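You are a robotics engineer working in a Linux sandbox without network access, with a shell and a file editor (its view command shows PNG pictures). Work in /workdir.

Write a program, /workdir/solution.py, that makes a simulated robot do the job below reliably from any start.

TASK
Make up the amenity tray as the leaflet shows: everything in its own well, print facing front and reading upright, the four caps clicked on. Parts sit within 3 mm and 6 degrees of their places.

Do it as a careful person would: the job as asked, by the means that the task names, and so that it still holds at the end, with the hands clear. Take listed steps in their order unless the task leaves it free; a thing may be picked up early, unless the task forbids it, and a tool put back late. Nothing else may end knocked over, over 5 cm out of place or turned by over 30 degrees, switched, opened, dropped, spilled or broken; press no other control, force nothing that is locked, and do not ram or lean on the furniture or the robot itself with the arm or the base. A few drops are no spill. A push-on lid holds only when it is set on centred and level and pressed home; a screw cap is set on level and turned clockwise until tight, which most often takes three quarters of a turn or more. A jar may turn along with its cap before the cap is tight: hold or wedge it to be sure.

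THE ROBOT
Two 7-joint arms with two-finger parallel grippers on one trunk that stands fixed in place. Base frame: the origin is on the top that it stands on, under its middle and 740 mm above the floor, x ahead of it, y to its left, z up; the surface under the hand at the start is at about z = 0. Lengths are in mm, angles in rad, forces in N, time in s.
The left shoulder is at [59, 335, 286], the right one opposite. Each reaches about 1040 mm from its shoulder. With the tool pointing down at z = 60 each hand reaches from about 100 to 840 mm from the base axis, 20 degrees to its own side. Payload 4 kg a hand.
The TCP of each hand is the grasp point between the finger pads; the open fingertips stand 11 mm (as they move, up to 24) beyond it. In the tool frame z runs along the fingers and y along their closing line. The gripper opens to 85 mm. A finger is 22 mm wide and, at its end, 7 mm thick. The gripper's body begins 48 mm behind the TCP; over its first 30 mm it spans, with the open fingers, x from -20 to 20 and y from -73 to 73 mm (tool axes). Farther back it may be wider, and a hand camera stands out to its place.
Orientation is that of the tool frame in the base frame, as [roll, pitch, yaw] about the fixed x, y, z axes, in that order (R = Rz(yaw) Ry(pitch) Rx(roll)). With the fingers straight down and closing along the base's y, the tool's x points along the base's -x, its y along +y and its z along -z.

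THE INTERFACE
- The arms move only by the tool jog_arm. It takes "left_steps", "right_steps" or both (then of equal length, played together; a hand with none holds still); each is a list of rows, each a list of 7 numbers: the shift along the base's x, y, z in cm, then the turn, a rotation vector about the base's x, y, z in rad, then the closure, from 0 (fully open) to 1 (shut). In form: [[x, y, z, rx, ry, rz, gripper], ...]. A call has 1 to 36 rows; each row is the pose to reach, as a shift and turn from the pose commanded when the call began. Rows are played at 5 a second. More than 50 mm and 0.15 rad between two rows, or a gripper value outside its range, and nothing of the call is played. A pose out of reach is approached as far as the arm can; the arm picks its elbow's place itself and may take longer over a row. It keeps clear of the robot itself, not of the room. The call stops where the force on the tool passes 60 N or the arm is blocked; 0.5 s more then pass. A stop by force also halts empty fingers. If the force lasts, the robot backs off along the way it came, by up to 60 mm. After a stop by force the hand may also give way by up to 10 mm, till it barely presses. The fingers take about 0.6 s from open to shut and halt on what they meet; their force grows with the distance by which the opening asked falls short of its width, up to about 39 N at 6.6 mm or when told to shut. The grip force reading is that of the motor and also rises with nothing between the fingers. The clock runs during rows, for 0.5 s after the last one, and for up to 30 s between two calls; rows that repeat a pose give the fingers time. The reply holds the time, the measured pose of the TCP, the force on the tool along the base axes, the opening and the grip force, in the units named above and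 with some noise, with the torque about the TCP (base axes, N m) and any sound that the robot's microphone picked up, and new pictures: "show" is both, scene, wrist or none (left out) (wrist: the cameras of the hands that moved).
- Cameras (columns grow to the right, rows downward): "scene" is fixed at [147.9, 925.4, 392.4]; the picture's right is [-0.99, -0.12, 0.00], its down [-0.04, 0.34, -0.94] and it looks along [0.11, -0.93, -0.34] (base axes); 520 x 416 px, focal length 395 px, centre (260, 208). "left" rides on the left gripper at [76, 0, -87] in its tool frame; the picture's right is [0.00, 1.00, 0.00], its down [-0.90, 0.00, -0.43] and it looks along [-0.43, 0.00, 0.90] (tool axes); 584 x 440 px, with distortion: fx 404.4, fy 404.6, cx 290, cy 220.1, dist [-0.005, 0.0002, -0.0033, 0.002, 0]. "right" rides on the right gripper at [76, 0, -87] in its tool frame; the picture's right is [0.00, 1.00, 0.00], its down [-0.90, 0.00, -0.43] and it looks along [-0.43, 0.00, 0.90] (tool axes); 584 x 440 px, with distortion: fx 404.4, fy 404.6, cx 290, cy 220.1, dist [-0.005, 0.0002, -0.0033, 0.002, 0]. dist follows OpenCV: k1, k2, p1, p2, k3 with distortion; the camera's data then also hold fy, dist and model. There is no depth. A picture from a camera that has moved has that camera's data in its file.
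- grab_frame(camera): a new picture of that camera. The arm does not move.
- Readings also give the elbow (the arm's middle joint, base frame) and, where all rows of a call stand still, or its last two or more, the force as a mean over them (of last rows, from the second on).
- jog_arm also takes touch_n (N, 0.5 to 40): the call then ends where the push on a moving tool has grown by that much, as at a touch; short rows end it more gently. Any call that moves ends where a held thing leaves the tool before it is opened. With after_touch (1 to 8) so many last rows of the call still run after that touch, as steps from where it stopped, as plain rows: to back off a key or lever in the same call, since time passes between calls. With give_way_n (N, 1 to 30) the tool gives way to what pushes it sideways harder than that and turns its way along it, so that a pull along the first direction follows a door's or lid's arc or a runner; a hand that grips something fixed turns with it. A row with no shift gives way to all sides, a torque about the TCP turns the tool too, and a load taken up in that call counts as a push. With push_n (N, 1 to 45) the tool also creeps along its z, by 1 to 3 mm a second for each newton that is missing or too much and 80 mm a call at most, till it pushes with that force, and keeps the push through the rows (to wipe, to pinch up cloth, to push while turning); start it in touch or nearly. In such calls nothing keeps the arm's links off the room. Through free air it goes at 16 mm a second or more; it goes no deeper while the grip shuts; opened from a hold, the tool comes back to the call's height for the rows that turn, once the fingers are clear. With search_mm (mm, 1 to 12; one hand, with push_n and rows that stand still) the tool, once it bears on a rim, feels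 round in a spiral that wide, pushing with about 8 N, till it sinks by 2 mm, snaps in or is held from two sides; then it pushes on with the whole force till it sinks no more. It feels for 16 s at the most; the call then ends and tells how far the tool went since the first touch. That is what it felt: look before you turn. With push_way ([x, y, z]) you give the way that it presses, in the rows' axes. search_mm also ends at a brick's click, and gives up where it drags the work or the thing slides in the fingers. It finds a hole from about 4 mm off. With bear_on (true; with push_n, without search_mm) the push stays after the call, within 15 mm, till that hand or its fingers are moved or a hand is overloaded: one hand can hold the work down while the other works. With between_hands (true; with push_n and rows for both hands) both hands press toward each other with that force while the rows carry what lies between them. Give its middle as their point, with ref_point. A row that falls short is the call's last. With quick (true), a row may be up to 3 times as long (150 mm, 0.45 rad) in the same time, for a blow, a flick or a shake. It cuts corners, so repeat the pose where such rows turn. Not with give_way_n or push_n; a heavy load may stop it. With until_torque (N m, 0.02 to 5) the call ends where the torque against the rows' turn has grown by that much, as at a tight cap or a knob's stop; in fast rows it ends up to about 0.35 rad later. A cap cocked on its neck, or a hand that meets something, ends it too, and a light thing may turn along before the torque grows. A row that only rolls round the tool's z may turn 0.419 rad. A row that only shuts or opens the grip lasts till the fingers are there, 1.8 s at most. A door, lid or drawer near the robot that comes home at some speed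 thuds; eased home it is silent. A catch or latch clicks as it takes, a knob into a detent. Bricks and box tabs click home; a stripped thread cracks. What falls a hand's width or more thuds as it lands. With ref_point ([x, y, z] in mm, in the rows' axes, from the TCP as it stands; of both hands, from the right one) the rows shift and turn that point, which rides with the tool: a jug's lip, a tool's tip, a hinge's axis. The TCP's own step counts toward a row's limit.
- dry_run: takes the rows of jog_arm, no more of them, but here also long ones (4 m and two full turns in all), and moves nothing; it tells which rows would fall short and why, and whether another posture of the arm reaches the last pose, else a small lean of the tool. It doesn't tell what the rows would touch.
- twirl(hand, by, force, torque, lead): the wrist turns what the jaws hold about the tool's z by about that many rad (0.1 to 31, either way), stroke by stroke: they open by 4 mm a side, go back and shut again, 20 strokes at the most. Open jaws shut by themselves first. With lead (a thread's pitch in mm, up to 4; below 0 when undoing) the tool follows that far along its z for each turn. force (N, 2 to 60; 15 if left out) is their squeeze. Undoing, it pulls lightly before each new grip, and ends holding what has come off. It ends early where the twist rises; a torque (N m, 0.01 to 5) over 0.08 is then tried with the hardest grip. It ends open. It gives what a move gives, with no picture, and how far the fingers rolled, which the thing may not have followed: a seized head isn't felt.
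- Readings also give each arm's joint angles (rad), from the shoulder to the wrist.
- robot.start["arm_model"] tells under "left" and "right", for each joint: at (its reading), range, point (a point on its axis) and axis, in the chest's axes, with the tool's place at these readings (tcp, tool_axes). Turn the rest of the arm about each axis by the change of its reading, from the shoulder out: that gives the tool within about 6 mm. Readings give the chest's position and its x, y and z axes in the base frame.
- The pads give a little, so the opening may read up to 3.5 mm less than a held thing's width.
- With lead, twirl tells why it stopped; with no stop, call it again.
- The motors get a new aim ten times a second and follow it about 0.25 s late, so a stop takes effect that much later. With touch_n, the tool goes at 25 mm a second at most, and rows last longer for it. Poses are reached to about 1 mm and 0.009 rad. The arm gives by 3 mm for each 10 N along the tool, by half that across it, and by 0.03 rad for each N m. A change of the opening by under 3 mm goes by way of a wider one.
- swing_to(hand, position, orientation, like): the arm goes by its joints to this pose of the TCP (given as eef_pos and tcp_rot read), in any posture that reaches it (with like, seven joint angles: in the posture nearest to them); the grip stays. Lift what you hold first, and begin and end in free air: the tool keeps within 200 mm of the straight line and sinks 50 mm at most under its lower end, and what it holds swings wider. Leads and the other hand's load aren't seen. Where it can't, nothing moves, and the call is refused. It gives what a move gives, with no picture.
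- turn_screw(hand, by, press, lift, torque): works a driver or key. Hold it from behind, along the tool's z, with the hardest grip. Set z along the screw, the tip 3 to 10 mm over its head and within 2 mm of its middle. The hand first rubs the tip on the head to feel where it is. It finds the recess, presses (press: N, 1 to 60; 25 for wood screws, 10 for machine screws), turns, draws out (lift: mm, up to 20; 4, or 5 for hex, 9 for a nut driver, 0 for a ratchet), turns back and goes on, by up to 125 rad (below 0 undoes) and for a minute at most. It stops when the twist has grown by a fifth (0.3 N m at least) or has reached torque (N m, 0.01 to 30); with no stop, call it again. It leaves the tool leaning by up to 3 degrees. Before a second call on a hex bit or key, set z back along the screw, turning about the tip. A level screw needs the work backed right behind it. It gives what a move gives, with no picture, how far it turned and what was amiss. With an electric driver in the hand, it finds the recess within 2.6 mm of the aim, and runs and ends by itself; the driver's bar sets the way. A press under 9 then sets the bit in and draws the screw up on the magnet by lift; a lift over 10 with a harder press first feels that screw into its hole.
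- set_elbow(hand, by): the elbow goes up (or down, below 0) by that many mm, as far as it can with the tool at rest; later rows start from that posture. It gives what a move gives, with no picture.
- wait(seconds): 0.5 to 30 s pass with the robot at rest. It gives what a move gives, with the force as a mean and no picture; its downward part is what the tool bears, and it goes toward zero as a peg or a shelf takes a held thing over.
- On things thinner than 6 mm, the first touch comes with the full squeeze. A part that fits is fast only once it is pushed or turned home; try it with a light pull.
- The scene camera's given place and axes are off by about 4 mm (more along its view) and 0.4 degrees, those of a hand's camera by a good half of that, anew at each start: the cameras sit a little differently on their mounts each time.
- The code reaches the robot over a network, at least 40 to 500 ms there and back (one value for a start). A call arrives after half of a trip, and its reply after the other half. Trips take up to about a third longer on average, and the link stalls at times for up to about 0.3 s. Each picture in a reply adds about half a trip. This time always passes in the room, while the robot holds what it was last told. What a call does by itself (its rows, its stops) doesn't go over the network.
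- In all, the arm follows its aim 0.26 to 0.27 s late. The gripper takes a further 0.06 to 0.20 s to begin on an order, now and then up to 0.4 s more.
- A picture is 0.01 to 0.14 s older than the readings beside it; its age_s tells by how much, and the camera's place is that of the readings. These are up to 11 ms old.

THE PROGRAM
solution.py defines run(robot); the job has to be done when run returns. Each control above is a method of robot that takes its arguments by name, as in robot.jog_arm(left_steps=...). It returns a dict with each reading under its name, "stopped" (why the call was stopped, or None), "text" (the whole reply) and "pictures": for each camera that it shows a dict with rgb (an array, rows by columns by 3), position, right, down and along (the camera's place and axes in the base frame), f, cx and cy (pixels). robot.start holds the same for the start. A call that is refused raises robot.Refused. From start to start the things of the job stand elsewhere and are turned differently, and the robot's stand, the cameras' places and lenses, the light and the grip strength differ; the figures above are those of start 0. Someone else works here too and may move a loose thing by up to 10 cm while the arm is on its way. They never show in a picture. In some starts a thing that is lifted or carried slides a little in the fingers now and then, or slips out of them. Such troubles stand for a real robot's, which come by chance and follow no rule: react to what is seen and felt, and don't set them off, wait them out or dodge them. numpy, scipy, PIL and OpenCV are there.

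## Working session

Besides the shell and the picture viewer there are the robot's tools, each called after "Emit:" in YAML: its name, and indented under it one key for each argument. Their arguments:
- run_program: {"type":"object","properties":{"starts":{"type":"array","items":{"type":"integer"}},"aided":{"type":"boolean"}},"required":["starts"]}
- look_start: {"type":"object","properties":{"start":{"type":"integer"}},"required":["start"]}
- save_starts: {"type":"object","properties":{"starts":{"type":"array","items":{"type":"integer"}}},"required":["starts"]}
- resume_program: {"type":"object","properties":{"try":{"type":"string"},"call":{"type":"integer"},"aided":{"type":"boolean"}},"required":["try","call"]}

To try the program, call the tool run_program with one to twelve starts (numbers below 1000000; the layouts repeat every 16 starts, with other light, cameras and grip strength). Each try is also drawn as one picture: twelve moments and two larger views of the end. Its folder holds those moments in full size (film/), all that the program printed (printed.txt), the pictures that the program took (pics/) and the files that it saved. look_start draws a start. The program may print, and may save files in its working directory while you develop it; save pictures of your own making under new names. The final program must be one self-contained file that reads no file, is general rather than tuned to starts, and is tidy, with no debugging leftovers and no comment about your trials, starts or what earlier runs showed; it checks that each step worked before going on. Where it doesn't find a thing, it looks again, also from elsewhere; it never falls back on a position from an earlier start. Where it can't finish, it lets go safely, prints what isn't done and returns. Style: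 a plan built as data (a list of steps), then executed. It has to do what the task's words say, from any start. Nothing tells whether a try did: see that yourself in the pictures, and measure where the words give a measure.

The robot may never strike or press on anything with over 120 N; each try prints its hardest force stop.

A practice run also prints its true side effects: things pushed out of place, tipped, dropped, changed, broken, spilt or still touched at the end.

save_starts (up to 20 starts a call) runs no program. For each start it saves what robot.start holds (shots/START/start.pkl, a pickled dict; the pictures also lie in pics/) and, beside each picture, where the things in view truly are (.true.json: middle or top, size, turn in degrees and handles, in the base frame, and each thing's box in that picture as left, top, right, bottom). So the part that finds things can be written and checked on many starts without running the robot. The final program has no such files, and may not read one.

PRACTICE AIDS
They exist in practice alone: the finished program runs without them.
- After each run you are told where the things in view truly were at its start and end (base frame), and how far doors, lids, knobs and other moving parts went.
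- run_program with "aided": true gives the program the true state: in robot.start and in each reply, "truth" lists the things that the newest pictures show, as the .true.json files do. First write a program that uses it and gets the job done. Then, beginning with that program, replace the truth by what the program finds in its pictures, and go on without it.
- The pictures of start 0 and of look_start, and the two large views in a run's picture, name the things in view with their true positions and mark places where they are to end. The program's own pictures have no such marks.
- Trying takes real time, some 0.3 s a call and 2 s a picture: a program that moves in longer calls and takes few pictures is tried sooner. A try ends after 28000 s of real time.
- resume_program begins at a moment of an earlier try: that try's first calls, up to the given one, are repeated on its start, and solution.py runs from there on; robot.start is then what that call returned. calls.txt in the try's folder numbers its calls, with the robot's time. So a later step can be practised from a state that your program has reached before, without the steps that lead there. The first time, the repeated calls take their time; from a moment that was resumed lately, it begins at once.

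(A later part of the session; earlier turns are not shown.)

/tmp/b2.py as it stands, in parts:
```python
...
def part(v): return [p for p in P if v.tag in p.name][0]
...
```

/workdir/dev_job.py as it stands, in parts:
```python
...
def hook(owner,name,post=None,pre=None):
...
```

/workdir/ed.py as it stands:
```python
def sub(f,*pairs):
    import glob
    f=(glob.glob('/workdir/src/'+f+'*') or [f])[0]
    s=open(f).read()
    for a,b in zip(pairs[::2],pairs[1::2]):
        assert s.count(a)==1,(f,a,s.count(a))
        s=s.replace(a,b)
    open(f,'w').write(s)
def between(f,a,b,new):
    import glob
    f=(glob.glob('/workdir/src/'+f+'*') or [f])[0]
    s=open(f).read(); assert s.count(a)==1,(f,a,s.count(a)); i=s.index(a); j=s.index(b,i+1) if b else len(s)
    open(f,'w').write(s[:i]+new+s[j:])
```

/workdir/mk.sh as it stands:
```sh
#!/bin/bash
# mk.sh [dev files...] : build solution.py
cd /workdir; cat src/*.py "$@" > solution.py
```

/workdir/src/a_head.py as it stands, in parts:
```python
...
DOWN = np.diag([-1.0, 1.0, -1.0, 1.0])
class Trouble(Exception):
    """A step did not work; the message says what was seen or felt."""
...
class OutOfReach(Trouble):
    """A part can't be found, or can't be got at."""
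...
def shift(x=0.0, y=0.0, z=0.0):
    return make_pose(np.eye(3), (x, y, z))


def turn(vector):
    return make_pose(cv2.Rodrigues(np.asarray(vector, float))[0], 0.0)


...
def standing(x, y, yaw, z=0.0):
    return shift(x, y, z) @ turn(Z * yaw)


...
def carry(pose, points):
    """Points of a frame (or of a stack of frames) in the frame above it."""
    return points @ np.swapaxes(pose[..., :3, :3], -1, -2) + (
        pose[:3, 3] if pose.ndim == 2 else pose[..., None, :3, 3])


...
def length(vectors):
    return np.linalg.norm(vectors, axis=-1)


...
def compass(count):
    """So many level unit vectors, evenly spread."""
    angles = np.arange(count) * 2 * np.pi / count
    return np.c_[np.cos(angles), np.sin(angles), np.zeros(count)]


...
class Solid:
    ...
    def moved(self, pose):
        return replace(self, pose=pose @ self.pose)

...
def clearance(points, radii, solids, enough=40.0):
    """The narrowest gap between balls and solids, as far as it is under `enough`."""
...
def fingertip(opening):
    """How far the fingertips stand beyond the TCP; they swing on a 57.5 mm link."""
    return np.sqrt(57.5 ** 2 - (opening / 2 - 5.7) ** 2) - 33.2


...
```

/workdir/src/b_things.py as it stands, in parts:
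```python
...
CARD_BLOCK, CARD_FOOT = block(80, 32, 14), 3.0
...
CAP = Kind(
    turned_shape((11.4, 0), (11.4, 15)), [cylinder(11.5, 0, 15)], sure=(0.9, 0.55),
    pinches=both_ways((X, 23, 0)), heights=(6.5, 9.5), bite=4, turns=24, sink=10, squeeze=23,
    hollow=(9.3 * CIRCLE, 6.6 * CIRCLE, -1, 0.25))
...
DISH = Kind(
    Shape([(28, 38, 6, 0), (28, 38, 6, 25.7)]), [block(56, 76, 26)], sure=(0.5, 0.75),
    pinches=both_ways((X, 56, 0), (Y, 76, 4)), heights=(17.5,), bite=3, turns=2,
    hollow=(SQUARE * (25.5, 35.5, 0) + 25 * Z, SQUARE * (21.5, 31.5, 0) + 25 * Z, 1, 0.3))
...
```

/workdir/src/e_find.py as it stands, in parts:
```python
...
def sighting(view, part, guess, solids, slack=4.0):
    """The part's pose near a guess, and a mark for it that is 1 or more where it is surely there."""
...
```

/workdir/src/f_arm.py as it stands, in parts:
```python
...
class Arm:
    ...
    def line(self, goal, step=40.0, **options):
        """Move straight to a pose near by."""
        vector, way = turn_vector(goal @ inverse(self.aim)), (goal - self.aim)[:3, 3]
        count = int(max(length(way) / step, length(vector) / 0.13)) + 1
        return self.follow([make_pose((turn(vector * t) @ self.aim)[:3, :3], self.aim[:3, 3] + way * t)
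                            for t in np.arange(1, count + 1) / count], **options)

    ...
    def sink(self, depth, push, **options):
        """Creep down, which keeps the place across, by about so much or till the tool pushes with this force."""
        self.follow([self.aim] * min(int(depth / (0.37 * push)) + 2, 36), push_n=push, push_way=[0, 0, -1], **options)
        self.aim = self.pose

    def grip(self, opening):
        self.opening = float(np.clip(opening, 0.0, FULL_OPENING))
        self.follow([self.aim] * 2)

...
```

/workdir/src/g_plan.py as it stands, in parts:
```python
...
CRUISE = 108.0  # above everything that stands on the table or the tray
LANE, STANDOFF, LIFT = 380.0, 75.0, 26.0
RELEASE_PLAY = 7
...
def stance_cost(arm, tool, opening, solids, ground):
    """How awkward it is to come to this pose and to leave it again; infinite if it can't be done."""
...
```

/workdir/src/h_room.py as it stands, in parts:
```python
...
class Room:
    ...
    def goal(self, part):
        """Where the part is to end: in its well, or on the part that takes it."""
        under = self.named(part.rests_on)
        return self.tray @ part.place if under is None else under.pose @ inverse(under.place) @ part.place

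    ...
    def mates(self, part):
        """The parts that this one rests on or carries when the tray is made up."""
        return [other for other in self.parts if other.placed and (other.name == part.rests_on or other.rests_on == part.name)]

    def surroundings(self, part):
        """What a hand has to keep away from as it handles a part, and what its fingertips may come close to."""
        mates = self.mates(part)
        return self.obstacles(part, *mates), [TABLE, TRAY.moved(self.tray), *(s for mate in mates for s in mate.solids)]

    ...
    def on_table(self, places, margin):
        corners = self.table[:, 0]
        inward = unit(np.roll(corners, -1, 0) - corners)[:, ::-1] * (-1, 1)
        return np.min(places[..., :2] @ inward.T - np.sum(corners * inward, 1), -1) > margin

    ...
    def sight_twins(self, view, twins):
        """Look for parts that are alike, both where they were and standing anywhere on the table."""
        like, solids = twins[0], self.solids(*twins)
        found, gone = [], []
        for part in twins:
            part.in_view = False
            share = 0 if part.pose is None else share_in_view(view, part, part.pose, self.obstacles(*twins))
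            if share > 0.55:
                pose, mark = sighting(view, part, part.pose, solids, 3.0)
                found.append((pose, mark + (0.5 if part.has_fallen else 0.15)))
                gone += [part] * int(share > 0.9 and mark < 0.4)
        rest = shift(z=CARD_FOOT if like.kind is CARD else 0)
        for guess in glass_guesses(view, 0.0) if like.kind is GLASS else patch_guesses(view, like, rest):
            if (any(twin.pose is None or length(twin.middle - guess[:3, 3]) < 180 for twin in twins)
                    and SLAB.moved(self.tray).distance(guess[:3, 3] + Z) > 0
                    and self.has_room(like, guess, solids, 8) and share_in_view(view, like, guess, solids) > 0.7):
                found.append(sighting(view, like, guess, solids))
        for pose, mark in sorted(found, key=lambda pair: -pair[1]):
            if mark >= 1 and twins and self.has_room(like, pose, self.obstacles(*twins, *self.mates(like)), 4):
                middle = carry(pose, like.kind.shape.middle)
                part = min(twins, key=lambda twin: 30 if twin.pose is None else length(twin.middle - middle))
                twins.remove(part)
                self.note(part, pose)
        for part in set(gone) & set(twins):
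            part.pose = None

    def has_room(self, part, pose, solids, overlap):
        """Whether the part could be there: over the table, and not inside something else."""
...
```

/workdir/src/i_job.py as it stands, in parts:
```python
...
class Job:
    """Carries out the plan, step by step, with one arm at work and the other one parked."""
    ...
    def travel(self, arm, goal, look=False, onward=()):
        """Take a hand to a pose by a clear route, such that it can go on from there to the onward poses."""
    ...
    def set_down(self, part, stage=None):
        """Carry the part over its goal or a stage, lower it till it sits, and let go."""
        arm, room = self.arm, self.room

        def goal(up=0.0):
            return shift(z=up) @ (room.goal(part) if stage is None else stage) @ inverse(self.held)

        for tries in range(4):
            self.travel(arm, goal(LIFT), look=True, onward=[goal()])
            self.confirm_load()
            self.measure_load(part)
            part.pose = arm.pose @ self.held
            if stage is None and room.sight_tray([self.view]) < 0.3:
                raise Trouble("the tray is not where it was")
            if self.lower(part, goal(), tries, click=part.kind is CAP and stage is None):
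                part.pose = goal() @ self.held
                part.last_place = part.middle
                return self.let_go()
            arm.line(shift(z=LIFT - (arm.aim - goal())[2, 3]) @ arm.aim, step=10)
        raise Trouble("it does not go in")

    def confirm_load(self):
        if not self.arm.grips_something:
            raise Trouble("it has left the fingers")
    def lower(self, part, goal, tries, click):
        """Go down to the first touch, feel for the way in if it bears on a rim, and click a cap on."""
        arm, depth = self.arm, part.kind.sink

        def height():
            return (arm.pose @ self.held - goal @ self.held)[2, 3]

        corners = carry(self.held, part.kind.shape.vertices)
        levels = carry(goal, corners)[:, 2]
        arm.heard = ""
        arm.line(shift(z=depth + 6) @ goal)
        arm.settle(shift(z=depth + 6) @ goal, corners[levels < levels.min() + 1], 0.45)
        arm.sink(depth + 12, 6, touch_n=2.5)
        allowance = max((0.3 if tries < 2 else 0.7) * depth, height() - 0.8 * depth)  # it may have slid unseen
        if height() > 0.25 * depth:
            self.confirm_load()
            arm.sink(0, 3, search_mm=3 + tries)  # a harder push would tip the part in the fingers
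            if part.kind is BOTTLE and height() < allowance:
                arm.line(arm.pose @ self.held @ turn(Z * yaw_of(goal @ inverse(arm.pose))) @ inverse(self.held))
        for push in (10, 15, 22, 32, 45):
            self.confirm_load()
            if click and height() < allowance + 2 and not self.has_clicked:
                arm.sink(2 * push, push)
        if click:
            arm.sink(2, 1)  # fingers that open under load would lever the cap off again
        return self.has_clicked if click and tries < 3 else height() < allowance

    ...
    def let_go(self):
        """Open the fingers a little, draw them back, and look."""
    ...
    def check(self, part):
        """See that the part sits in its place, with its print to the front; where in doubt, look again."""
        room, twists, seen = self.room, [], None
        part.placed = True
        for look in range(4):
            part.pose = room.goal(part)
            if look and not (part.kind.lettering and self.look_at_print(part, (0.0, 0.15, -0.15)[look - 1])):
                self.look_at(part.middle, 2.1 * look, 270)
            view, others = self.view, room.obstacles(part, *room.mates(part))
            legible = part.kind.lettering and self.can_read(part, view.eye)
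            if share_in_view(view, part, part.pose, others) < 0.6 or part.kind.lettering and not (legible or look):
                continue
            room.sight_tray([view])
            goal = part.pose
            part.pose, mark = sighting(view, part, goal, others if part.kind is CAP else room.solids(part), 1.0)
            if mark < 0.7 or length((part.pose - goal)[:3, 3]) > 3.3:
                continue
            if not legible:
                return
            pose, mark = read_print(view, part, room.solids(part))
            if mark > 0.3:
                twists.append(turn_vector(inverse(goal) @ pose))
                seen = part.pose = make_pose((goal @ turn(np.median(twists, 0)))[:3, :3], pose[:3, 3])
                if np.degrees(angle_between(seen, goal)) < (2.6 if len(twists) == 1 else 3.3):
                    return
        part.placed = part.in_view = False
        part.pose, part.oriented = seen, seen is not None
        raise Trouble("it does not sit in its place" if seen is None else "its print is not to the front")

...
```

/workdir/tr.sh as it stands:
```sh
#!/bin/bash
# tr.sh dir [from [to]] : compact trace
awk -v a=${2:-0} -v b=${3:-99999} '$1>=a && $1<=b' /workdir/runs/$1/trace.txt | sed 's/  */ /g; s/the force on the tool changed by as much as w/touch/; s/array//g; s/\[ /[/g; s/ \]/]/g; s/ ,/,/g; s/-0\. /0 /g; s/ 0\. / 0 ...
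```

```bash
cd /workdir && cp -r src /tmp/src_017 && cat simdrop.py; cat sim.py
```

```text
"""planning-only: parts lying about at random"""
exec(open('sim.py').read())
rng=np.random.default_rng(int(sys.argv[1])); stat=collections.defaultdict(list); T=time.time()
while time.time()-T<int(sys.argv[2]):
    k=rng.choice(list(ROOMS)); j=make(k); r=j.room; LOG=[]; LEAN=[]; n=rng.choice([1,3,4,6,8,8,9,10,11,12,13,14,15,16] if not sys.argv[3:] else list(map(int,sys.argv[3:]))); p=j.plan[n]
    for q in j.plan[:n]: q.pose,q.placed=r.goal(q),True
    a,b=p.middle,r.goal(p)[:3,3]
    for i in range(500):
        c=a+(b-a)*rng.random()+rng.normal(size=3)*30; ri=rng.integers(6); rest=p.kind.rests[ri][1]
        if np.abs(rest[:2,:3]@p.kind.shape.size).min()<10 or rest[2,3]>80 and p.kind is KIT or ri==5 and p.kind is BOTTLE: continue
        P=standing(c[0],c[1],rng.uniform(-4,4))@rest; pts=np.vstack([p.kind.shape.points,p.kind.shape.skin[0]])
        lv=next((l for l in LEVELS if clearance(carry(shift(z=l+.1)@P,pts),0,r.solids(p))>0),None)
        if lv is not None and (lv==0 or SLAB.moved(r.tray).distance(c*(1,1,0)+Z)<0): break
    p.pose=at_rest(p,shift(z=lv)@P); p.has_fallen=True; p.last_place=p.middle; P0=p.pose
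    try: j.do(p)
    except (Trouble,RuntimeError) as e: LOG.append('FAIL')
    stat[p.name.split()[0 if p.kind is CAP else -1] if p.kind is not BOTTLE else 'bottle'].append(len(LEAN) if p.placed else 'X')
    near=min([(clearance(carry(P0,pts),0,s),n) for n,s in [(q.name[:9],q.solids) for q in r.parts if q is not p]+[('robot',r.fixtures[:7]),('leaf',r.fixtures[7:]),('block',r.card_block),('tray',[TRAY.moved(r.tray)]*(lv<9))]])
    if not p.placed or len(LEAN)>3: _print(k,p.name[:9],'r%d lv%d'%(ri,lv),near[1],round(near[0]),len(LEAN),[l[-26:] for l in LOG[-2:] if l!='FAIL' and 'get at' not in l][-1:],end=' | ',flush=True)
_print({k:''.join(map(str,v)) for k,v in stat.items()})
"""planning-only harness: perfect arms, perfect vision"""
exec(open('off.py').read())
import collections
ROOMS=pickle.load(open('rooms.pkl','rb'))
class Fake:
    class Refused(Exception): pass
    def __init__(s): s.state={}; s.rows=0; s.w={'left':85,'right':85}; s.roll={'left':2.,'right':2.}; s.P={k:standing(330,np.sign(v[1])*600,np.sign(v[1])*1.9,330)@DOWN for k,v in SHOULDERS.items()}; s.start=s.reply()
    def reply(s,stopped=None):
        r=dict(stopped=stopped,text='',heard='snap')
        for k,P in s.P.items(): r.update({k+'_eef_pos':P[:3,3],k+'_tcp_rot':Rotation.from_matrix(P[:3,:3]).as_euler('xyz'),k+'_width':s.w[k],k+'_joint angles':[0]*6+[s.roll[k]]})
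        return r
    def dry_run(s,**k): return s.reply()
    def swing_to(s,hand,**k): s.swings=getattr(s,'swings',0)+1; a=[a for a in s.job.arms if a.side==hand][0]; s.P[hand]=a.rest; s.roll[hand]=2; LOG.append('SWING'); return s.reply()
    def jog_arm(s,**k):
        side='left' if 'left_steps' in k else 'right'; P0=s.P[side]; a=[a for a in s.job.arms if a.side==side][0]; last=P0
        for row in k[side+'_steps']:
            P=make_pose((turn(row[3:6])@P0)[:3,:3],P0[:3,3]+np.array(row[:3])*10); s.rows+=1
            if length((P-last)[:3,3])>50 or angle_between(P,last)>.15: LOG.append('REFUSED %.1f %.3f'%(length((P-last)[:3,3]),angle_between(P,last)))
            s.roll[side]+=wrap(a.posture(P)[2]-s.roll[side]); last=P
        if k.get('touch_n')==3: P=shift(z=4)@P
        if k.get('touch_n')==2.5: P=shift(z=-6-s.job.room.in_hand.kind.sink)@P
        s.P[side]=P; s.w[side]=max(85*(1-row[6]),s.hw if side==s.hs else 0)
        return s.reply('touch' if k.get('touch_n')==3 else None)
class View:
    def __init__(s,arm): s.eye=carry(arm.pose,CAMERA)
def _sp(room,v):
    for p in room.parts: p.in_view=True
Room.sight_parts=_sp; Room.sight_tray=lambda *a,**k:1; Job.measure_load=lambda *a:None
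def sighting(v,p,pose,*a): return pose,1.5
def fit_resting(v,p,pose,*a): return pose,1.
def read_print(v,p,*a): return p.pose,0.8
def _read(j,p):
    if p.kind.shape.round and lean_of(p.pose)>.5: return
    p.oriented=j.look_at_print(p) or not p.kind.shape.round
    if not p.oriented: LOG.append(p.name+' unreadable')
Job.read=_read
def _search(j,p):
    if p.pose is None: raise RuntimeError('lost')
    p.oriented=not p.kind.lettering
Job.search=_search
def _check(j,p):
    p.pose,p.placed=j.room.goal(p),True
    if p.kind.lettering and not faces_eye(p,p.pose,j.view.eye) and not j.look_at_print(p): LOG.append(p.name+' uncheckable')
Job.check=_check
_pk=Job.pick
def _pick(j,p,h): j.arm.robot.hw=h.width; j.arm.robot.hs=h.arm.side; LEAN.append(max(lean_of(p.pose@h.first@DOWN),lean_of(h.target@h.last@DOWN))); _pk(j,p,h)
Job.pick=_pick
_ph=Job.plan_hold
def _plan(j,p):
    t=time.time(); h,g=_ph(j,p)
    if not g: LOG.append('%s at %s up %s -> stage %s up %s %s leans %d %d (%.0fs)'%(p.name,p.middle[:2].round(),p.pose[2,:3].round(1),carry(h.target,p.kind.shape.middle)[:2].round(),h.target[2,:3].round(),h.arm.side,np.degrees(lean_of(p.pose@h.first@DOWN)),np.degrees(lean_of(h.target@h.last@DOWN)),time.time()-t))
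    return h,g
Job.plan_hold=_plan
_print=print
def print(*a): LOG.append(' '.join(map(str,a)))
def make(k,rng=None):
    d=ROOMS[k]; f=Fake(); f.hw=0; f.hs=''; j=f.job=Job(f,make_plan()); r=j.room
    r.tray,r.table,r.fixtures,r.card_block=d['tray'],d['table'],[Solid(*s) for s in d['fixtures']],[Solid(*s) for s in d['block']]
    for p in r.parts: p.pose=d['poses'][p.name]
    for p in r.parts:
        if rng is None or p.kind is CARD: continue
        for i in range(50):
            m=rng.random()<.3
            P=shift(*rng.uniform(-70,70,2)*m)@p.pose@turn(Z*(rng.uniform(-4,4) if m or p.kind.shape.round else np.pi*rng.integers(2)))
            if clearance(carry(P,p.kind.shape.points),0,r.solids(p))>(15 if m else 0) and r.on_table(P[:3,3],40): p.pose=P; break
    for p in r.parts: p.last_place=p.middle
    return j
if __name__=='__main__' and sys.argv[0].endswith('sim.py'):
    for seed in map(int,sys.argv[1].split(',')):
        for k in sys.argv[2:] or ROOMS:
            LOG=[]; LEAN=[]; t=time.time(); j=make(k,np.random.default_rng(seed))
            for p in j.plan:
                try: j.do(p)
                except (Trouble,RuntimeError) as e: LOG.append('FAIL %s %r'%(p.middle.round(),e)); j.room.in_hand=None; p.pose,p.placed=j.room.goal(p),True
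            _print(seed,k,'%.0fs'%(time.time()-t),'rows',j.arm.robot.rows,'leans',''.join(str(int(round(l/.2618))) for l in LEAN),dict(collections.Counter(LOG)),flush=True)
```

```bash
cd /workdir
cat > e.py <<'E'
from ed import *
sub('i_job',
'''        part.pose = None
        raise OutOfReach("no hand can get at it")
''','''        self.drag(part)
        part.pose, part.has_fallen = None, True
        raise OutOfReach("no hand can get at it")

    def drag(self, part):
        """Draw the part toward open ground, with the shut fingers pressed lightly on top of it."""
        solids, ground = self.room.surroundings(part)
        skin = carry(part.pose, part.kind.shape.skin[0])
        top = skin[np.argmax(skin[:, 2] - length((skin - part.middle)[:, :2]))]

        def freedom(way):
            return sum(clearance(skin + way * t, 0, [solid], 30.0) for solid in solids + ground[1:] for t in (0.3, 0.6, 1))

        def cost(arm, tool, way):
            return sum(stance_cost(arm, shift(*way * t) @ tool, 0, solids, ground) for t in (0, 1))

        tools = [standing(*top[:2], yaw, top[2]) @ turn(Y * lean) @ DOWN @ shift(z=-fingertip(0))
                 for yaw in np.radians(range(0, 360, 45)) for lean in (0, 0.35, -0.35)]
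        ways = [way for way in DRAG * compass(12) if self.room.on_table(part.middle + way, 60)]
        for way in sorted(ways, key=freedom, reverse=True)[:4]:
            arm, tool = min(itertools.product(self.arms, tools), key=lambda pair: cost(*pair, way))
            if cost(arm, tool, way) < np.inf:
                self.travel(arm, tool @ shift(z=-STANDOFF), onward=[tool])
                arm.grip(0)
                arm.line(tool @ shift(z=5), touch_n=2)
                arm.line(shift(*way) @ arm.aim, step=3, push_n=4, push_way=[0, 0, -1])
                part.last_place = part.middle + way
                return
''',
'''            if self.lower(part, goal(), tries, click=part.kind is CAP and stage is None):
                part.pose = goal() @ self.held
                part.last_place = part.middle
                return self.let_go()
            arm.line(shift(z=LIFT - (arm.aim - goal())[2, 3]) @ arm.aim, step=10)
''','''            if self.lower(part, goal(), tries, click=part.kind is CAP and stage is None):
                part.pose = goal() @ self.held
                part.last_place = part.middle
                return self.let_go()
            height = (arm.aim - goal())[2, 3]
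            arm.line(shift(z=LIFT - min(height, part.kind.sink)) @ arm.aim, step=10)
            if tries and height > part.kind.sink + 4:
                raise Trouble("it has slid in the fingers, or something is in its place")
''',
'''        arm.sink(depth + 12, 6, touch_n=2.5)
''','''        arm.sink(depth + 12, 6, touch_n=2.5)
        if levels.min() < 1:  # the table has no rims
            return True
''',
'''        room, twists, seen = self.room, [], None
        part.placed = True
''','''        room, twists, seen = self.room, [], None
        degrees_allowed = 4.8 if part.placed else 3.3
        part.placed = True
''',
'''            part.pose, mark = sighting(view, part, goal, others if part.kind is CAP else room.solids(part), 1.0)
''','''            measure = fit_resting if part.kind is DISH and room.mates(part) else sighting  # the soap hides its colour
            part.pose, mark = measure(view, part, goal, others if part.kind is CAP else room.solids(part), 1.0)
''',
'''< (2.6 if len(twists) == 1 else 3.3):''','''< degrees_allowed - 0.7 * (len(twists) == 1):''')
sub('g_plan','LANE, STANDOFF, LIFT = 380.0, 75.0, 26.0','LANE, STANDOFF, LIFT, DRAG = 380.0, 75.0, 26.0, 40.0')
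E
python e.py; cat > dev_resume.py <<'E'

# ---- dev only: resume with the first N steps taken as done
def _after(r,s,j):
    for p in j.plan[:N_DONE]: p.pose=j.room.goal(p); p.placed=p.oriented=True
    exec(AFTER)
hook(Job,'survey',_after)
_do0=Job.do
def _do1(j,p):
    if p in j.plan[N_DONE:N_DONE+N_DO] and not p.placed: _do0(j,p)
Job.do=_do1
E
cat > /tmp/cfg.py <<'E'
N_DONE,N_DO=8,1
AFTER="j.room.card_block=[CARD_BLOCK.moved(standing(482.4,-177.2,np.radians(-99.2)))]; p=j.plan[8]; p.pose=None; p.has_fallen=True; p.last_place=np.array([450,-120,15.])"
E
./mk.sh dev_common.py dev_job.py dev_resume.py /tmp/cfg.py; python -c "import solution"
```

```text
(no output)
```

Emit:
resume_program:
  try: "017_start34"
  call: 250
  aided: true

```text
start 34: the program ran to its end; ended at 1500 s after 402 calls; force stops 0; side effects: none; picture: runs/018_start34/film.png
truly, at the start (base frame, mm): amenity tray middle [320.0, -100.0, 9.0], turned -90.0 degrees; little shampoo bottle middle [304.0, 151.0, 36.0], turned 33.0 degrees; little conditioner bottle middle [479.0, -14.0, 36.0], turned -87.0 degrees; little bath gel bottle middle [413.0, 140.0, 36.0], turned -105.0 degrees; little body lotion bottle middle [162.0, -57.0, 36.0], turned 64.0 degrees; tooth glass middle [532.0, -442.0, 43.0], turned -173.0 degrees; tooth glass middle [109.0, -420.0, 43.0], turned 178.0 degrees; blue dental kit middle [576.0, 182.0, 13.0], turned -161.0 degrees; white dental kit middle [581.0, 358.0, 13.0], turned 152.0 degrees; shower cap box middle [361.0, -376.0, 28.0], turned 124.0 degrees; cotton pads box middle [360.0, -499.0, 28.0], turned -84.0 degrees; china soap dish middle [274.0, -386.0, 13.0], turned -29.0 degrees; yellow soap middle [439.0, -394.0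, 11.0], turned 91.0 degrees; welcome card middle [483.0, -176.0, 38.0], turned -99.0 degrees; little black cap middle [244.0, 162.0, 8.0], turned -35.0 degrees; little black cap middle [280.0, 297.0, 8.0], turned 111.0 degrees
truly, at the end (base frame, mm): amenity tray middle [320.0, -100.0, 9.0], turned -90.0 degrees; little shampoo bottle middle [378.0, 70.0, 42.0], turned -91.0 degrees; little conditioner bottle middle [378.0, 25.0, 42.0], turned -90.0 degrees; little bath gel bottle middle [378.0, -22.0, 42.0], turned -91.0 degrees; little body lotion bottle middle [379.0, -69.0, 42.0], turned -90.0 degrees; tooth glass middle [532.0, -442.0, 43.0], turned -173.0 degrees; tooth glass middle [109.0, -420.0, 43.0], turned 178.0 degrees; blue dental kit middle [576.0, 182.0, 13.0], turned -161.0 degrees; white dental kit middle [581.0, 358.0, 13.0], turned 152.0 degrees; shower cap box middle [361.0, -376.0, 28.0], turned 124.0 degrees; cotton pads box middle [360.0, -499.0, 28.0], turned -84.0 degrees; china soap dish middle [274.0, -386.0, 13.0], turned -29.0 degrees; yellow soap middle [439.0, -394.0, 11.0], turned 91.0 degrees; welcome card middle [488.0, -182.0, 35.0], turned -100.0 degrees; little black cap middle [379.0, -69.0, 75.0], turned -33.0 degrees; little black cap middle [378.0, 25.0, 75.0], turned 6.0 degrees
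```

```bash
cd /workdir && ./tr.sh 018_start34 | grep -v " tray " | cut -c1-175 | tail -n +3
```

```text
 56 20 tumbled 3 [453. -121. 18.] sup 0.96 (([427., -125., 3., 56., 59., 74.]), np.float64(0.0)) TRUE-EST [-0.5 -0.8 0.2] yaw -178.5 tilt 105
 59 21 sight3.0 [426.67 -125.5 2.61 -59.4 56.97 -77.93] moved [0.28 -0.02 -0.01] mark 1.64 sup 0.90 TRUE-EST [-0.4 -0.4 0.2] yaw 1.6 tilt 105
 59 21 print [0. 180. 0.] 0.12 TRUE-EST [-0.4 -0.4 0.2] yaw 176.6 tilt 105
 59 21 hold None
 59 21 hold None
 63 21 move {'touch_n': 2} [465.2 -127.7 39.1 0.28 -0.14 44.78] w 0.00 touch 
 64 21 move {'push_n': 4} [484.7 -93.1 38.1 -0.01 -0.07 44.84] w 0.00 
 64 21 PRINT welcome card: no hand can get at it
 75 26 tumbled 3 [480. -96. 18.] sup 0.92 (([519., -95., 19., 74., -81., -58.]), np.float64(0.0)) TRUE-EST [-0.2 -0.1 0.1] yaw -7.9 tilt 102
 78 27 sight3.0 [451.13 -96.66 4.23 -64.05 56.76 -78.57] moved [0.15 0.03 0.01] mark 1.67 sup 0.92 TRUE-EST [-0.3 0 0.1] yaw 3.7 tilt 102
 78 27 print [0. 180. 0.] 0.05 TRUE-EST [-0.3 0 0.1] yaw 172.1 tilt 102
 78 27 hold ('right', 56, ([459., -94., 26., 20., -9., -178.]), ([300., -696., 22., -0., -0., -135.]))
 82 28 sight3.0 [518.48 -96.24 19.48 74.21 -80.77 -58.36] moved [0.89 0.12 0.03] mark 1.81 sup 0.99 TRUE-EST [0.7 0.8 0.1] yaw -7.8 tilt 102
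 87 29 sight1.5 moved [0.07 0 0.01] mark 0.00 sup 0.91 TRUE-EST [0.7 0.9 0.1] yaw -7.7 tilt 102
 88 29 PRINT welcome card: the fingers closed to 45.2 mm
 94 31 sight3.0 [520.26 -97.14 19.48 74.15 -80.85 -58.43] moved [0.89 -0.48 0.02] mark 1.82 sup 1.00 TRUE-EST [-0.1 0.7 0.1] yaw -7.7 tilt 102
 94 31 sight3.0 [520.27 -97.14 19.48 74.15 -80.85 -58.43] moved [0 0 -0.] mark 1.82 sup 1.00 TRUE-EST [-0.1 0.7 0.1] yaw -7.7 tilt 102
 96 32 sight3.0 [519.83 -97.1 19.48 74.17 -80.82 -58.41] moved [-0.04 0.1 -0.01] mark 1.82 sup 1.00 TRUE-EST [0.3 0.6 0.1] yaw -7.7 tilt 102
 99 33 sight3.0 [519.92 -97.58 19.48 74. -81.05 -58.6] moved [0.48 -0.07 0.06] mark 1.49 sup 0.82 TRUE-EST [0.2 0.9 0.1] yaw -7.4 tilt 102
 101 34 sight3.0 [519.97 -97.44 19.48 74.16 -80.84 -58.43] moved [-0.15 0 -0.06] mark 1.82 sup 1.00 TRUE-EST [0.2 1. 0.1] yaw -7.7 tilt 102
 101 34 tumbled 3 [486. -98. 12.] sup 0.94 (([520., -97., 20., 74., -81., -58.]), np.float64(0.0)) TRUE-EST [0.2 0.9 0.1] yaw -7.5 tilt 102
 103 35 sight3.0 [451.3 -98.19 4.19 -63.81 56.87 -78.78] moved [-0.12 -0.09 0.02] mark 1.82 sup 1.00 TRUE-EST [0.6 0.7 0.1] yaw 3.9 tilt 102
 103 35 print [0. 180. 0.] 0.06 TRUE-EST [0.6 0.7 0.1] yaw 172.4 tilt 102
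 103 35 hold ('right', 56, ([457., -96., 27., -6., -23., 1.]), ([299., -697., 23., 4., -9., 45.]))
 105 36 sight3.0 [519.41 -97.09 19.61 74.29 -80.93 -58.42] moved [-0.11 0.05 -0.] mark 1.69 sup 0.93 TRUE-EST [0.7 0.6 0.1] yaw -7.6 tilt 102
 110 37 sight1.5 moved [-0.03 -0.06 -0.01] mark 0.00 sup 0.89 TRUE-EST [0.4 0.6 0.1] yaw -7.7 tilt 102
 115 38 load [-0.19 -3.05 0.29 -1.02 0.16 0.01] sup 0.72 w 55.90 TRUE-EST [1.1 0.7 0.9] yaw -0.2 tilt 87
 118 38 move {'push_n': 6, 'touch_n': 2.5} [535.41 -46.32 -6.06 85.13 35.1 35.16] w 55.30 touch 
 121 39 sight3.0 [341.26 -655.19 1.5 85.07 -34.68 -34.68] moved [0.32 0 0.] mark 1.82 sup 1.00 TRUE-EST [0.2 1.2 0.5] yaw -0.6 tilt 90
 123 40 sight3.0 [341.48 -655.11 1.5 85.06 -34.71 -34.71] moved [0.1 0 -0.] mark 1.82 sup 1.00 TRUE-EST [0. 1.1 0.5] yaw -0.6 tilt 90
 123 40 sight3.0 [341.49 -655.11 1.5 85.06 -34.71 -34.71] moved [0. 0 -0.] mark 1.82 sup 1.00 TRUE-EST [0. 1.1 0.5] yaw -0.6 tilt 90
 125 41 sight3.0 [341. -655.34 1.5 85.06 -34.71 -34.71] moved [-0.18 0 0.] mark 1.82 sup 1.00 TRUE-EST [0.5 1.4 0.5] yaw -0.6 tilt 90
 127 42 sight3.0 [341.25 -655.66 1.5 85.06 -34.69 -34.69] moved [0.4 0 0.] mark 1.82 sup 1.00 TRUE-EST [0.2 1.7 0.5] yaw -0.6 tilt 90
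 127 42 sight [331.08 -704.09 3. 0 0 -136.29] moved [2.86 6.06 7.71] mark 0.94 sup 0.52 TRUE-EST [-14.1 25.1 -36.] yaw 91.3 tilt 90
 127 42 sight [331.68 -704.88 3. 0 0 -134.33] moved [-4.33 3.45 9.67] mark 0.94 sup 0.52 TRUE-EST [-14.7 25.9 -36.] yaw 89.3 tilt 90
 129 43 sight3.0 [341.82 -655.35 1.5 85.05 -34.73 -34.73] moved [0.19 0 -0.] mark 1.82 sup 1.00 TRUE-EST [-0.3 1.3 0.5] yaw -0.6 tilt 90
 129 43 tumbled 3 [317. -680. 2.] sup 1.00 (([292., -705., 2., -85., 35., -35.]), np.float64(0.0)) TRUE-EST [0.2 1.4 0.5] yaw -0.6 tilt 90
 132 44 sight3.0 [292.15 -705.33 1.5 -85.06 34.7 -34.7] moved [-0.2 0 0.] mark 1.82 sup 1.00 TRUE-EST [0.4 1.3 0.5] yaw -0.6 tilt 90
 132 44 print [0. 0 0.] 0.02 TRUE-EST [0.4 1.3 0.5] yaw -0.6 tilt 90
 132 44 hold ('right', 56, ([332., -664., 22., -20., 47., 43.]), ([462., -174., 61., -3., -40., -9.]))
 134 45 sight3.0 [292.56 -705.01 1.5 41.38 101.18 101.18] moved [-0.07 0 -0.] mark 1.82 sup 1.00 TRUE-EST [-0.1 1. 0.5] yaw 179.5 tilt 90
 141 46 sight1.5 moved [-0.11 0 0.] mark 0.00 sup 1.00 TRUE-EST [0. 1.2 0.5] yaw 179.4 tilt 90
 143 46 move {'push_n': 3, 'touch_n': 2} [333.4 -663.6 20.6 -19.63 47.4 42.72] w 61.40 touch 
 148 47 load [-0.5 -2.57 -0.66 -2.85 0.02 -0.04] sup 0.95 w 55.80 TRUE-EST [0.9 0.5 -0.2] yaw -179.7 tilt 177
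 152 47 move {'push_n': 6, 'touch_n': 2.5} [57.19 96.13 7.78 -0.11 -0.5 170.73] w 55.80 touch 
 153 47 move {'push_n': 3, 'search_mm': 3} [57.2 99.05 7.86 0.1 -1.29 170.07] w 55.80 
 156 48 load [-0.21 1.47 0.44 1.57 -0.03 -0.] sup 0.99 w 55.80 TRUE-EST [1.4 0.1 -0.4] yaw 179.6 tilt 178
 159 48 move {'push_n': 6, 'touch_n': 2.5} [56.69 96.17 8.37 -0.04 0.65 170.87] w 55.80 touch 
 160 48 move {'push_n': 3, 'search_mm': 4} [55.59 97.91 7.98 -0.22 0.15 171.02] w 55.80 
 163 49 load [-0.24 1.51 -0.21 1.63 -0.02 -0.03] sup 1.00 w 55.80 TRUE-EST [0.9 1.2 0.5] yaw -179.6 tilt 177
 165 49 move {'push_n': 6, 'touch_n': 2.5} [57.15 97.18 7.74 0.06 -0.09 170.51] w 55.80 touch 
 166 49 move {'push_n': 3, 'search_mm': 5} [63.32 101.3 -5.98 -0.62 -1.24 170.4] w 55.80 the arm fell short 
 169 50 sight3.0 [479.34 -181.07 3. 0 0 81.27] moved [-4.31 2.4 0.47] mark 1.53 sup 0.84 TRUE-EST [8.7 -0.9 -3.] yaw 178.7 tilt 180
 171 51 sight3.0 [486.34 -183.37 3. 0 0 80.62] moved [-1.21 -7.26 -0.65] mark 1.79 sup 0.99 TRUE-EST [1.7 1.4 -3.] yaw 179.4 tilt 180
 171 51 sight3.0 [486.39 -183.23 3. 0 0 80.41] moved [0.15 -0.03 -0.21] mark 1.80 sup 0.99 TRUE-EST [1.6 1.2 -3.] yaw 179.6 tilt 180
 173 52 sight3.0 [485.76 -183.09 3. 0 0 80.38] moved [0.03 0.64 -0.03] mark 1.80 sup 0.99 TRUE-EST [2.2 1.1 -3.] yaw 179.6 tilt 180
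 176 53 sight3.0 [488.22 -184.16 3. 0 0 80.29] moved [-0.64 -2.61 -0.09] mark 1.72 sup 0.94 TRUE-EST [-0.2 2.2 -3.] yaw 179.7 tilt 180
 178 54 sight3.0 [488.1 -182.91 3. 0 0 80.57] moved [1.22 0.33 0.28] mark 1.59 sup 0.87 TRUE-EST [-0.1 0.9 -3.] yaw 179.4 tilt 180
 178 54 tumbled 3 [486. -183. 38.] sup 0.33 False TRUE-EST [1.6 1.2 -38.] yaw -100.0 tilt 180
 180 55 sight3.0 [487.93 -184.29 3. 0 0 79.84] moved [-1.39 -0.06 -0.73] mark 1.67 sup 0.92 TRUE-EST [0.1 2.3 -3.] yaw -179.8 tilt 180
 180 55 sight3.0 [487.92 -184.39 3. 0 0 79.73] moved [-0.1 -0.01 -0.1] mark 1.67 sup 0.92 TRUE-EST [0.1 2.4 -3.] yaw -179.7 tilt 180
 182 56 sight3.0 [488.76 -182.24 3. 0 0 80.5] moved [2.26 -0.45 0.77] mark 1.61 sup 0.88 TRUE-EST [-0.8 0.2 -3.] yaw 179.5 tilt 180
 182 56 sight3.0 [488.88 -181.94 3. 0 0 80.42] moved [0.32 -0.06 -0.09] mark 1.61 sup 0.89 TRUE-EST [-0.9 -0.1 -3.] yaw 179.6 tilt 180
 198 62 sight3.0 [488.03 -182.57 3. 0 0 81.07] moved [-0.76 0.73 0.65] mark 1.82 sup 1.00 TRUE-EST [0 0.6 -3.] yaw 178.9 tilt 180
 209 67 sight3.0 [486.92 -182.34 3. 0 0 78.33] moved [0.06 1.13 -2.73] mark 1.53 sup 0.84 TRUE-EST [1.1 0.3 -3.] yaw -178.3 tilt 180
 212 67 UNWIND [-1.616, 0.361, -1.143, 1.569, 0.33, 1.422, 1.684] [-0.796, 0.178, -0.012, 1.588, 0.007, 1.379, 2.025] None
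 216 69 sight3.0 [487.73 -180.99 3. 0 0 80.74] moved [1.49 -0.53 2.41] mark 1.82 sup 1.00 TRUE-EST [0.3 -1. -3.] yaw 179.3 tilt 180
 216 69 tumbled 3 [386. -120. 41.] sup 1.00 False TRUE-EST [101.9 -61.5 -41.] yaw -100.0 tilt 180
 216 69 PRINT welcome card: it is nowhere to be seen
 218 70 sight3.0 [486.46 -182.74 3. 0 0 80.3] moved [-1.94 0.98 -0.44] mark 1.80 sup 0.99 TRUE-EST [1.5 0.7 -3.] yaw 179.7 tilt 180
 218 70 sight3.0 [486.45 -182.75 3. 0 0 80.29] moved [-0.01 0.01 -0.01] mark 1.80 sup 0.99 TRUE-EST [1.6 0.7 -3.] yaw 179.7 tilt 180
 220 71 sight3.0 [486.02 -183.12 3. 0 0 80.38] moved [-0.44 0.36 0.09] mark 1.80 sup 0.99 TRUE-EST [2. 1.1 -3.] yaw 179.6 tilt 180
 223 72 sight3.0 [488.1 -183.66 3. 0 0 81.28] moved [-0.18 -2.15 0.9] mark 1.71 sup 0.94 TRUE-EST [-0.1 1.7 -3.] yaw 178.7 tilt 180
 225 73 sight3.0 [488.43 -182.6 3. 0 0 80.68] moved [1.1 -0.16 -0.6] mark 1.58 sup 0.87 TRUE-EST [-0.4 0.6 -3.] yaw 179.3 tilt 180
 225 73 tumbled 3 [486. -183. 38.] sup 0.29 False TRUE-EST [1.6 0.7 -38.] yaw -100.0 tilt 180
 227 74 sight3.0 [488.19 -184.32 3. 0 0 79.65] moved [-1.74 -0.04 -1.03] mark 1.67 sup 0.92 TRUE-EST [-0.2 2.3 -3.] yaw -179.6 tilt 180
 227 74 sight3.0 [488.2 -184.39 3. 0 0 79.66] moved [-0.06 -0.03 0.01] mark 1.69 sup 0.93 TRUE-EST [-0.2 2.4 -3.] yaw -179.7 tilt 180
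 229 75 sight3.0 [488.74 -182.52 3. 0 0 80.73] moved [1.94 -0.19 1.08] mark 1.67 sup 0.92 TRUE-EST [-0.7 0.5 -3.] yaw 179.3 tilt 180
 229 75 sight3.0 [488.82 -182.34 3. 0 0 80.68] moved [0.19 -0.05 -0.06] mark 1.67 sup 0.92 TRUE-EST [-0.8 0.3 -3.] yaw 179.3 tilt 180
 233 76 sight [482.44 -153.41 3. 0 0 -102.17] moved [5.01 -6.76 -2.17] mark 1.08 sup 0.59 TRUE-EST [5.6 -28.6 -3.] yaw 2.2 tilt 180
 245 81 sight3.0 [480.01 -150.33 3. 0 0 73.75] moved [2.5 3.03 -4.08] mark 0.00 sup 0.56 TRUE-EST [8. -31.7 -3.] yaw -173.7 tilt 180
 256 86 sight3.0 [486.23 -156.68 3. 0 0 94.78] moved [-2.39 -4.39 16.96] mark 0.66 sup 0.36 TRUE-EST [1.8 -25.3 -3.] yaw 165.2 tilt 180
 256 86 sight [486.49 -182.43 3. 0 0 -102.99] moved [0.68 -2.34 5.01] mark 1.58 sup 0.87 TRUE-EST [1.5 0.4 -3.] yaw 3.0 tilt 180
 261 88 sight3.0 [487.59 -180.94 3. 0 0 80.76] moved [1.7 -0.74 3.75] mark 1.82 sup 1.00 TRUE-EST [0.4 -1.1 -3.] yaw 179.2 tilt 180
 261 88 tumbled 3 [386. -120. 41.] sup 1.00 False TRUE-EST [101.9 -61.5 -41.] yaw -100.0 tilt 180
 261 88 PRINT welcome card: it is nowhere to be seen
 261 88 ===== welcome card t=1145.2
 263 89 sight3.0 [486.26 -183.04 3. 0 0 80.36] moved [-2.28 0.97 -0.39] mark 1.80 sup 0.99 TRUE-EST [1.7 1. -3.] yaw 179.6 tilt 180
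 263 89 sight3.0 [486.25 -183.04 3. 0 0 80.4] moved [-0.01 0.01 0.04] mark 1.80 sup 0.99 TRUE-EST [1.8 1. -3.] yaw 179.6 tilt 180
 265 90 sight3.0 [486.07 -183.12 3. 0 0 80.41] moved [-0.1 0.17 0.01] mark 1.80 sup 0.99 TRUE-EST [1.9 1.1 -3.] yaw 179.6 tilt 180
 268 91 sight3.0 [488.07 -184.37 3. 0 0 80.21] moved [-0.9 -2.18 -0.2] mark 1.67 sup 0.92 TRUE-EST [-0.1 2.4 -3.] yaw 179.8 tilt 180
 270 92 sight3.0 [488.45 -182.38 3. 0 0 80.73] moved [2.02 -0.04 0.52] mark 1.59 sup 0.87 TRUE-EST [-0.4 0.4 -3.] yaw 179.3 tilt 180
 270 92 tumbled 3 [486. -183. 38.] sup 0.49 False TRUE-EST [1.8 1. -38.] yaw -100.0 tilt 180
 272 93 sight3.0 [487.86 -184.37 3. 0 0 79.54] moved [-2.06 0.26 -1.19] mark 1.67 sup 0.92 TRUE-EST [0.1 2.4 -3.] yaw -179.5 tilt 180
 272 93 sight3.0 [487.85 -184.48 3. 0 0 79.48] moved [-0.1 -0.01 -0.06] mark 1.68 sup 0.92 TRUE-EST [0.1 2.5 -3.] yaw -179.5 tilt 180
 274 94 sight3.0 [488.77 -182.57 3. 0 0 80.56] moved [2.04 -0.56 1.08] mark 1.69 sup 0.93 TRUE-EST [-0.8 0.6 -3.] yaw 179.4 tilt 180
 274 94 sight3.0 [488.84 -182.41 3. 0 0 80.5] moved [0.17 -0.04 -0.06] mark 1.68 sup 0.92 TRUE-EST [-0.8 0.4 -3.] yaw 179.5 tilt 180
 278 95 sight [482.34 -152.34 3. 0 0 -103.72] moved [4.54 -6.99 -3.72] mark 0.97 sup 0.53 TRUE-EST [5.7 -29.7 -3.] yaw 3.7 tilt 180
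 290 100 sight3.0 [487.47 -182.62 3. 0 0 81.16] moved [-0.44 1.32 0.66] mark 1.82 sup 1.00 TRUE-EST [0.5 0.6 -3.] yaw 178.8 tilt 180
 301 105 sight3.0 [485.32 -182.31 3. 0 0 80.58] moved [-0.02 2.18 -0.58] mark 1.74 sup 0.96 TRUE-EST [2.7 0.3 -3.] yaw 179.4 tilt 180
 304 105 UNWIND [-1.602, 0.356, -1.133, 1.559, 0.323, 1.433, 1.689] [-0.801, 0.175, -0.017, 1.59, 0.005, 1.375, 2.026] None
 308 107 sight3.0 [487.45 -181.03 3. 0 0 80.79] moved [1.61 -1.89 0.21] mark 1.82 sup 1.00 TRUE-EST [0.6 -1. -3.] yaw 179.2 tilt 180
 308 107 tumbled 3 [386. -120. 41.] sup 1.00 False TRUE-EST [101.9 -61.5 -41.] yaw -100.0 tilt 180
 308 107 PRINT welcome card: it is nowhere to be seen
 310 108 sight3.0 [486.28 -183.16 3. 0 0 80.49] moved [-2.29 0.81 -0.3] mark 1.79 sup 0.98 TRUE-EST [1.7 1.2 -3.] yaw 179.5 tilt 180
 310 108 sight3.0 [486.31 -183.01 3. 0 0 80.25] moved [0.15 -0.01 -0.25] mark 1.79 sup 0.98 TRUE-EST [1.7 1. -3.] yaw 179.8 tilt 180
 312 109 sight3.0 [486.19 -183.24 3. 0 0 80.43] moved [-0.25 0.08 0.19] mark 1.80 sup 0.99 TRUE-EST [1.8 1.2 -3.] yaw 179.6 tilt 180
 315 110 sight3.0 [488.19 -184.29 3. 0 0 80.2] moved [-0.7 -2.15 -0.24] mark 1.69 sup 0.93 TRUE-EST [-0.2 2.3 -3.] yaw 179.8 tilt 180
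 317 111 sight3.0 [488.58 -182.42 3. 0 0 80.51] moved [1.91 -0.07 0.31] mark 1.60 sup 0.88 TRUE-EST [-0.6 0.4 -3.] yaw 179.5 tilt 180
 317 111 tumbled 3 [486. -183. 38.] sup 0.38 False TRUE-EST [1.7 1. -38.] yaw -100.0 tilt 180
 319 112 sight3.0 [488.18 -184.42 3. 0 0 79.57] moved [-2.04 0.07 -0.94] mark 1.69 sup 0.93 TRUE-EST [-0.2 2.4 -3.] yaw -179.6 tilt 180
 319 112 sight3.0 [488.18 -184.54 3. 0 0 79.46] moved [-0.13 -0.02 -0.11] mark 1.69 sup 0.93 TRUE-EST [-0.2 2.5 -3.] yaw -179.5 tilt 180
 321 113 sight3.0 [489.03 -182.34 3. 0 0 80.69] moved [2.32 -0.43 1.23] mark 1.67 sup 0.92 TRUE-EST [-1. 0.3 -3.] yaw 179.3 tilt 180
 321 113 sight3.0 [489.13 -182.12 3. 0 0 80.61] moved [0.24 -0.06 -0.08] mark 1.65 sup 0.91 TRUE-EST [-1.1 0.1 -3.] yaw 179.4 tilt 180
 337 119 sight3.0 [487.7 -182.65 3. 0 0 81.01] moved [-0.75 1.33 0.39] mark 1.82 sup 1.00 TRUE-EST [0.3 0.6 -3.] yaw 179.0 tilt 180
 348 124 sight3.0 [485.78 -182.13 3. 0 0 78.76] moved [0.21 1.97 -2.24] mark 1.78 sup 0.98 TRUE-EST [2.2 0.1 -3.] yaw -178.8 tilt 180
 353 126 sight3.0 [487.42 -180.83 3. 0 0 80.82] moved [1.59 -1.36 2.06] mark 1.82 sup 1.00 TRUE-EST [0.6 -1.2 -3.] yaw 179.2 tilt 180
 353 126 tumbled 3 [386. -120. 41.] sup 1.00 False TRUE-EST [101.9 -61.5 -41.] yaw -100.0 tilt 180
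 353 126 PRINT welcome card: it is nowhere to be seen
 355 127 sight3.0 [486.33 -182.77 3. 0 0 80.27] moved [-2.09 0.77 -0.55] mark 1.79 sup 0.98 TRUE-EST [1.7 0.8 -3.] yaw 179.7 tilt 180
 355 127 sight3.0 [486.32 -182.78 3. 0 0 80.26] moved [-0.01 0 -0.01] mark 1.79 sup 0.98 TRUE-EST [1.7 0.8 -3.] yaw 179.7 tilt 180
 357 128 sight3.0 [486.15 -183.22 3. 0 0 80.44] moved [-0.47 0.1 0.18] mark 1.80 sup 0.99 TRUE-EST [1.9 1.2 -3.] yaw 179.6 tilt 180
 360 129 sight3.0 [488.23 -184.2 3. 0 0 80.29] moved [-0.62 -2.22 -0.15] mark 1.71 sup 0.94 TRUE-EST [-0.2 2.2 -3.] yaw 179.7 tilt 180
 362 130 sight3.0 [488.31 -182.12 3. 0 0 80.52] moved [2.06 0.27 0.23] mark 1.59 sup 0.87 TRUE-EST [-0.3 0.1 -3.] yaw 179.5 tilt 180
 362 130 tumbled 3 [486. -183. 38.] sup 0.39 False TRUE-EST [1.7 0.8 -38.] yaw -100.0 tilt 180
 364 131 sight3.0 [488.11 -184.23 3. 0 0 79.62] moved [-2.11 -0.15 -0.9] mark 1.67 sup 0.92 TRUE-EST [-0.1 2.2 -3.] yaw -179.6 tilt 180
 364 131 sight3.0 [488.12 -184.3 3. 0 0 79.61] moved [-0.06 -0.02 -0.] mark 1.69 sup 0.93 TRUE-EST [-0.1 2.3 -3.] yaw -179.6 tilt 180
 366 132 sight3.0 [488.5 -182.78 3. 0 0 80.59] moved [1.55 -0.1 0.98] mark 1.62 sup 0.89 TRUE-EST [-0.5 0.8 -3.] yaw 179.4 tilt 180
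 366 132 sight3.0 [488.54 -182.69 3. 0 0 80.56] moved [0.1 -0.02 -0.03] mark 1.65 sup 0.91 TRUE-EST [-0.5 0.7 -3.] yaw 179.4 tilt 180
 382 138 sight3.0 [487.75 -182.31 3. 0 0 81.01] moved [-3.21 1.03 3.52] mark 1.82 sup 1.00 TRUE-EST [0.3 0.3 -3.] yaw 179.0 tilt 180
 393 143 sight3.0 [486.64 -182.42 3. 0 0 77.53] moved [-0.29 1.07 -3.48] mark 1.57 sup 0.86 TRUE-EST [1.4 0.4 -3.] yaw -177.5 tilt 180
 396 143 UNWIND [-1.585, 0.354, -1.103, 1.555, 0.311, 1.436, 1.7] [-0.815, 0.178, -0.037, 1.583, 0.01, 1.382, 2.019] None
 400 145 sight3.0 [487.68 -181.06 3. 0 0 80.81] moved [1.56 -0.72 3.28] mark 1.82 sup 1.00 TRUE-EST [0.3 -0.9 -3.] yaw 179.2 tilt 180
 400 145 tumbled 3 [386. -120. 41.] sup 1.00 False TRUE-EST [101.9 -61.5 -41.] yaw -100.0 tilt 180
 400 145 PRINT welcome card: it is nowhere to be seen
 402 145 PRINT Not done: welcome card, left glass, right glass, blue dental kit, white dental kit, soap dish, yellow soap, shower cap box, cotton pads box.
```

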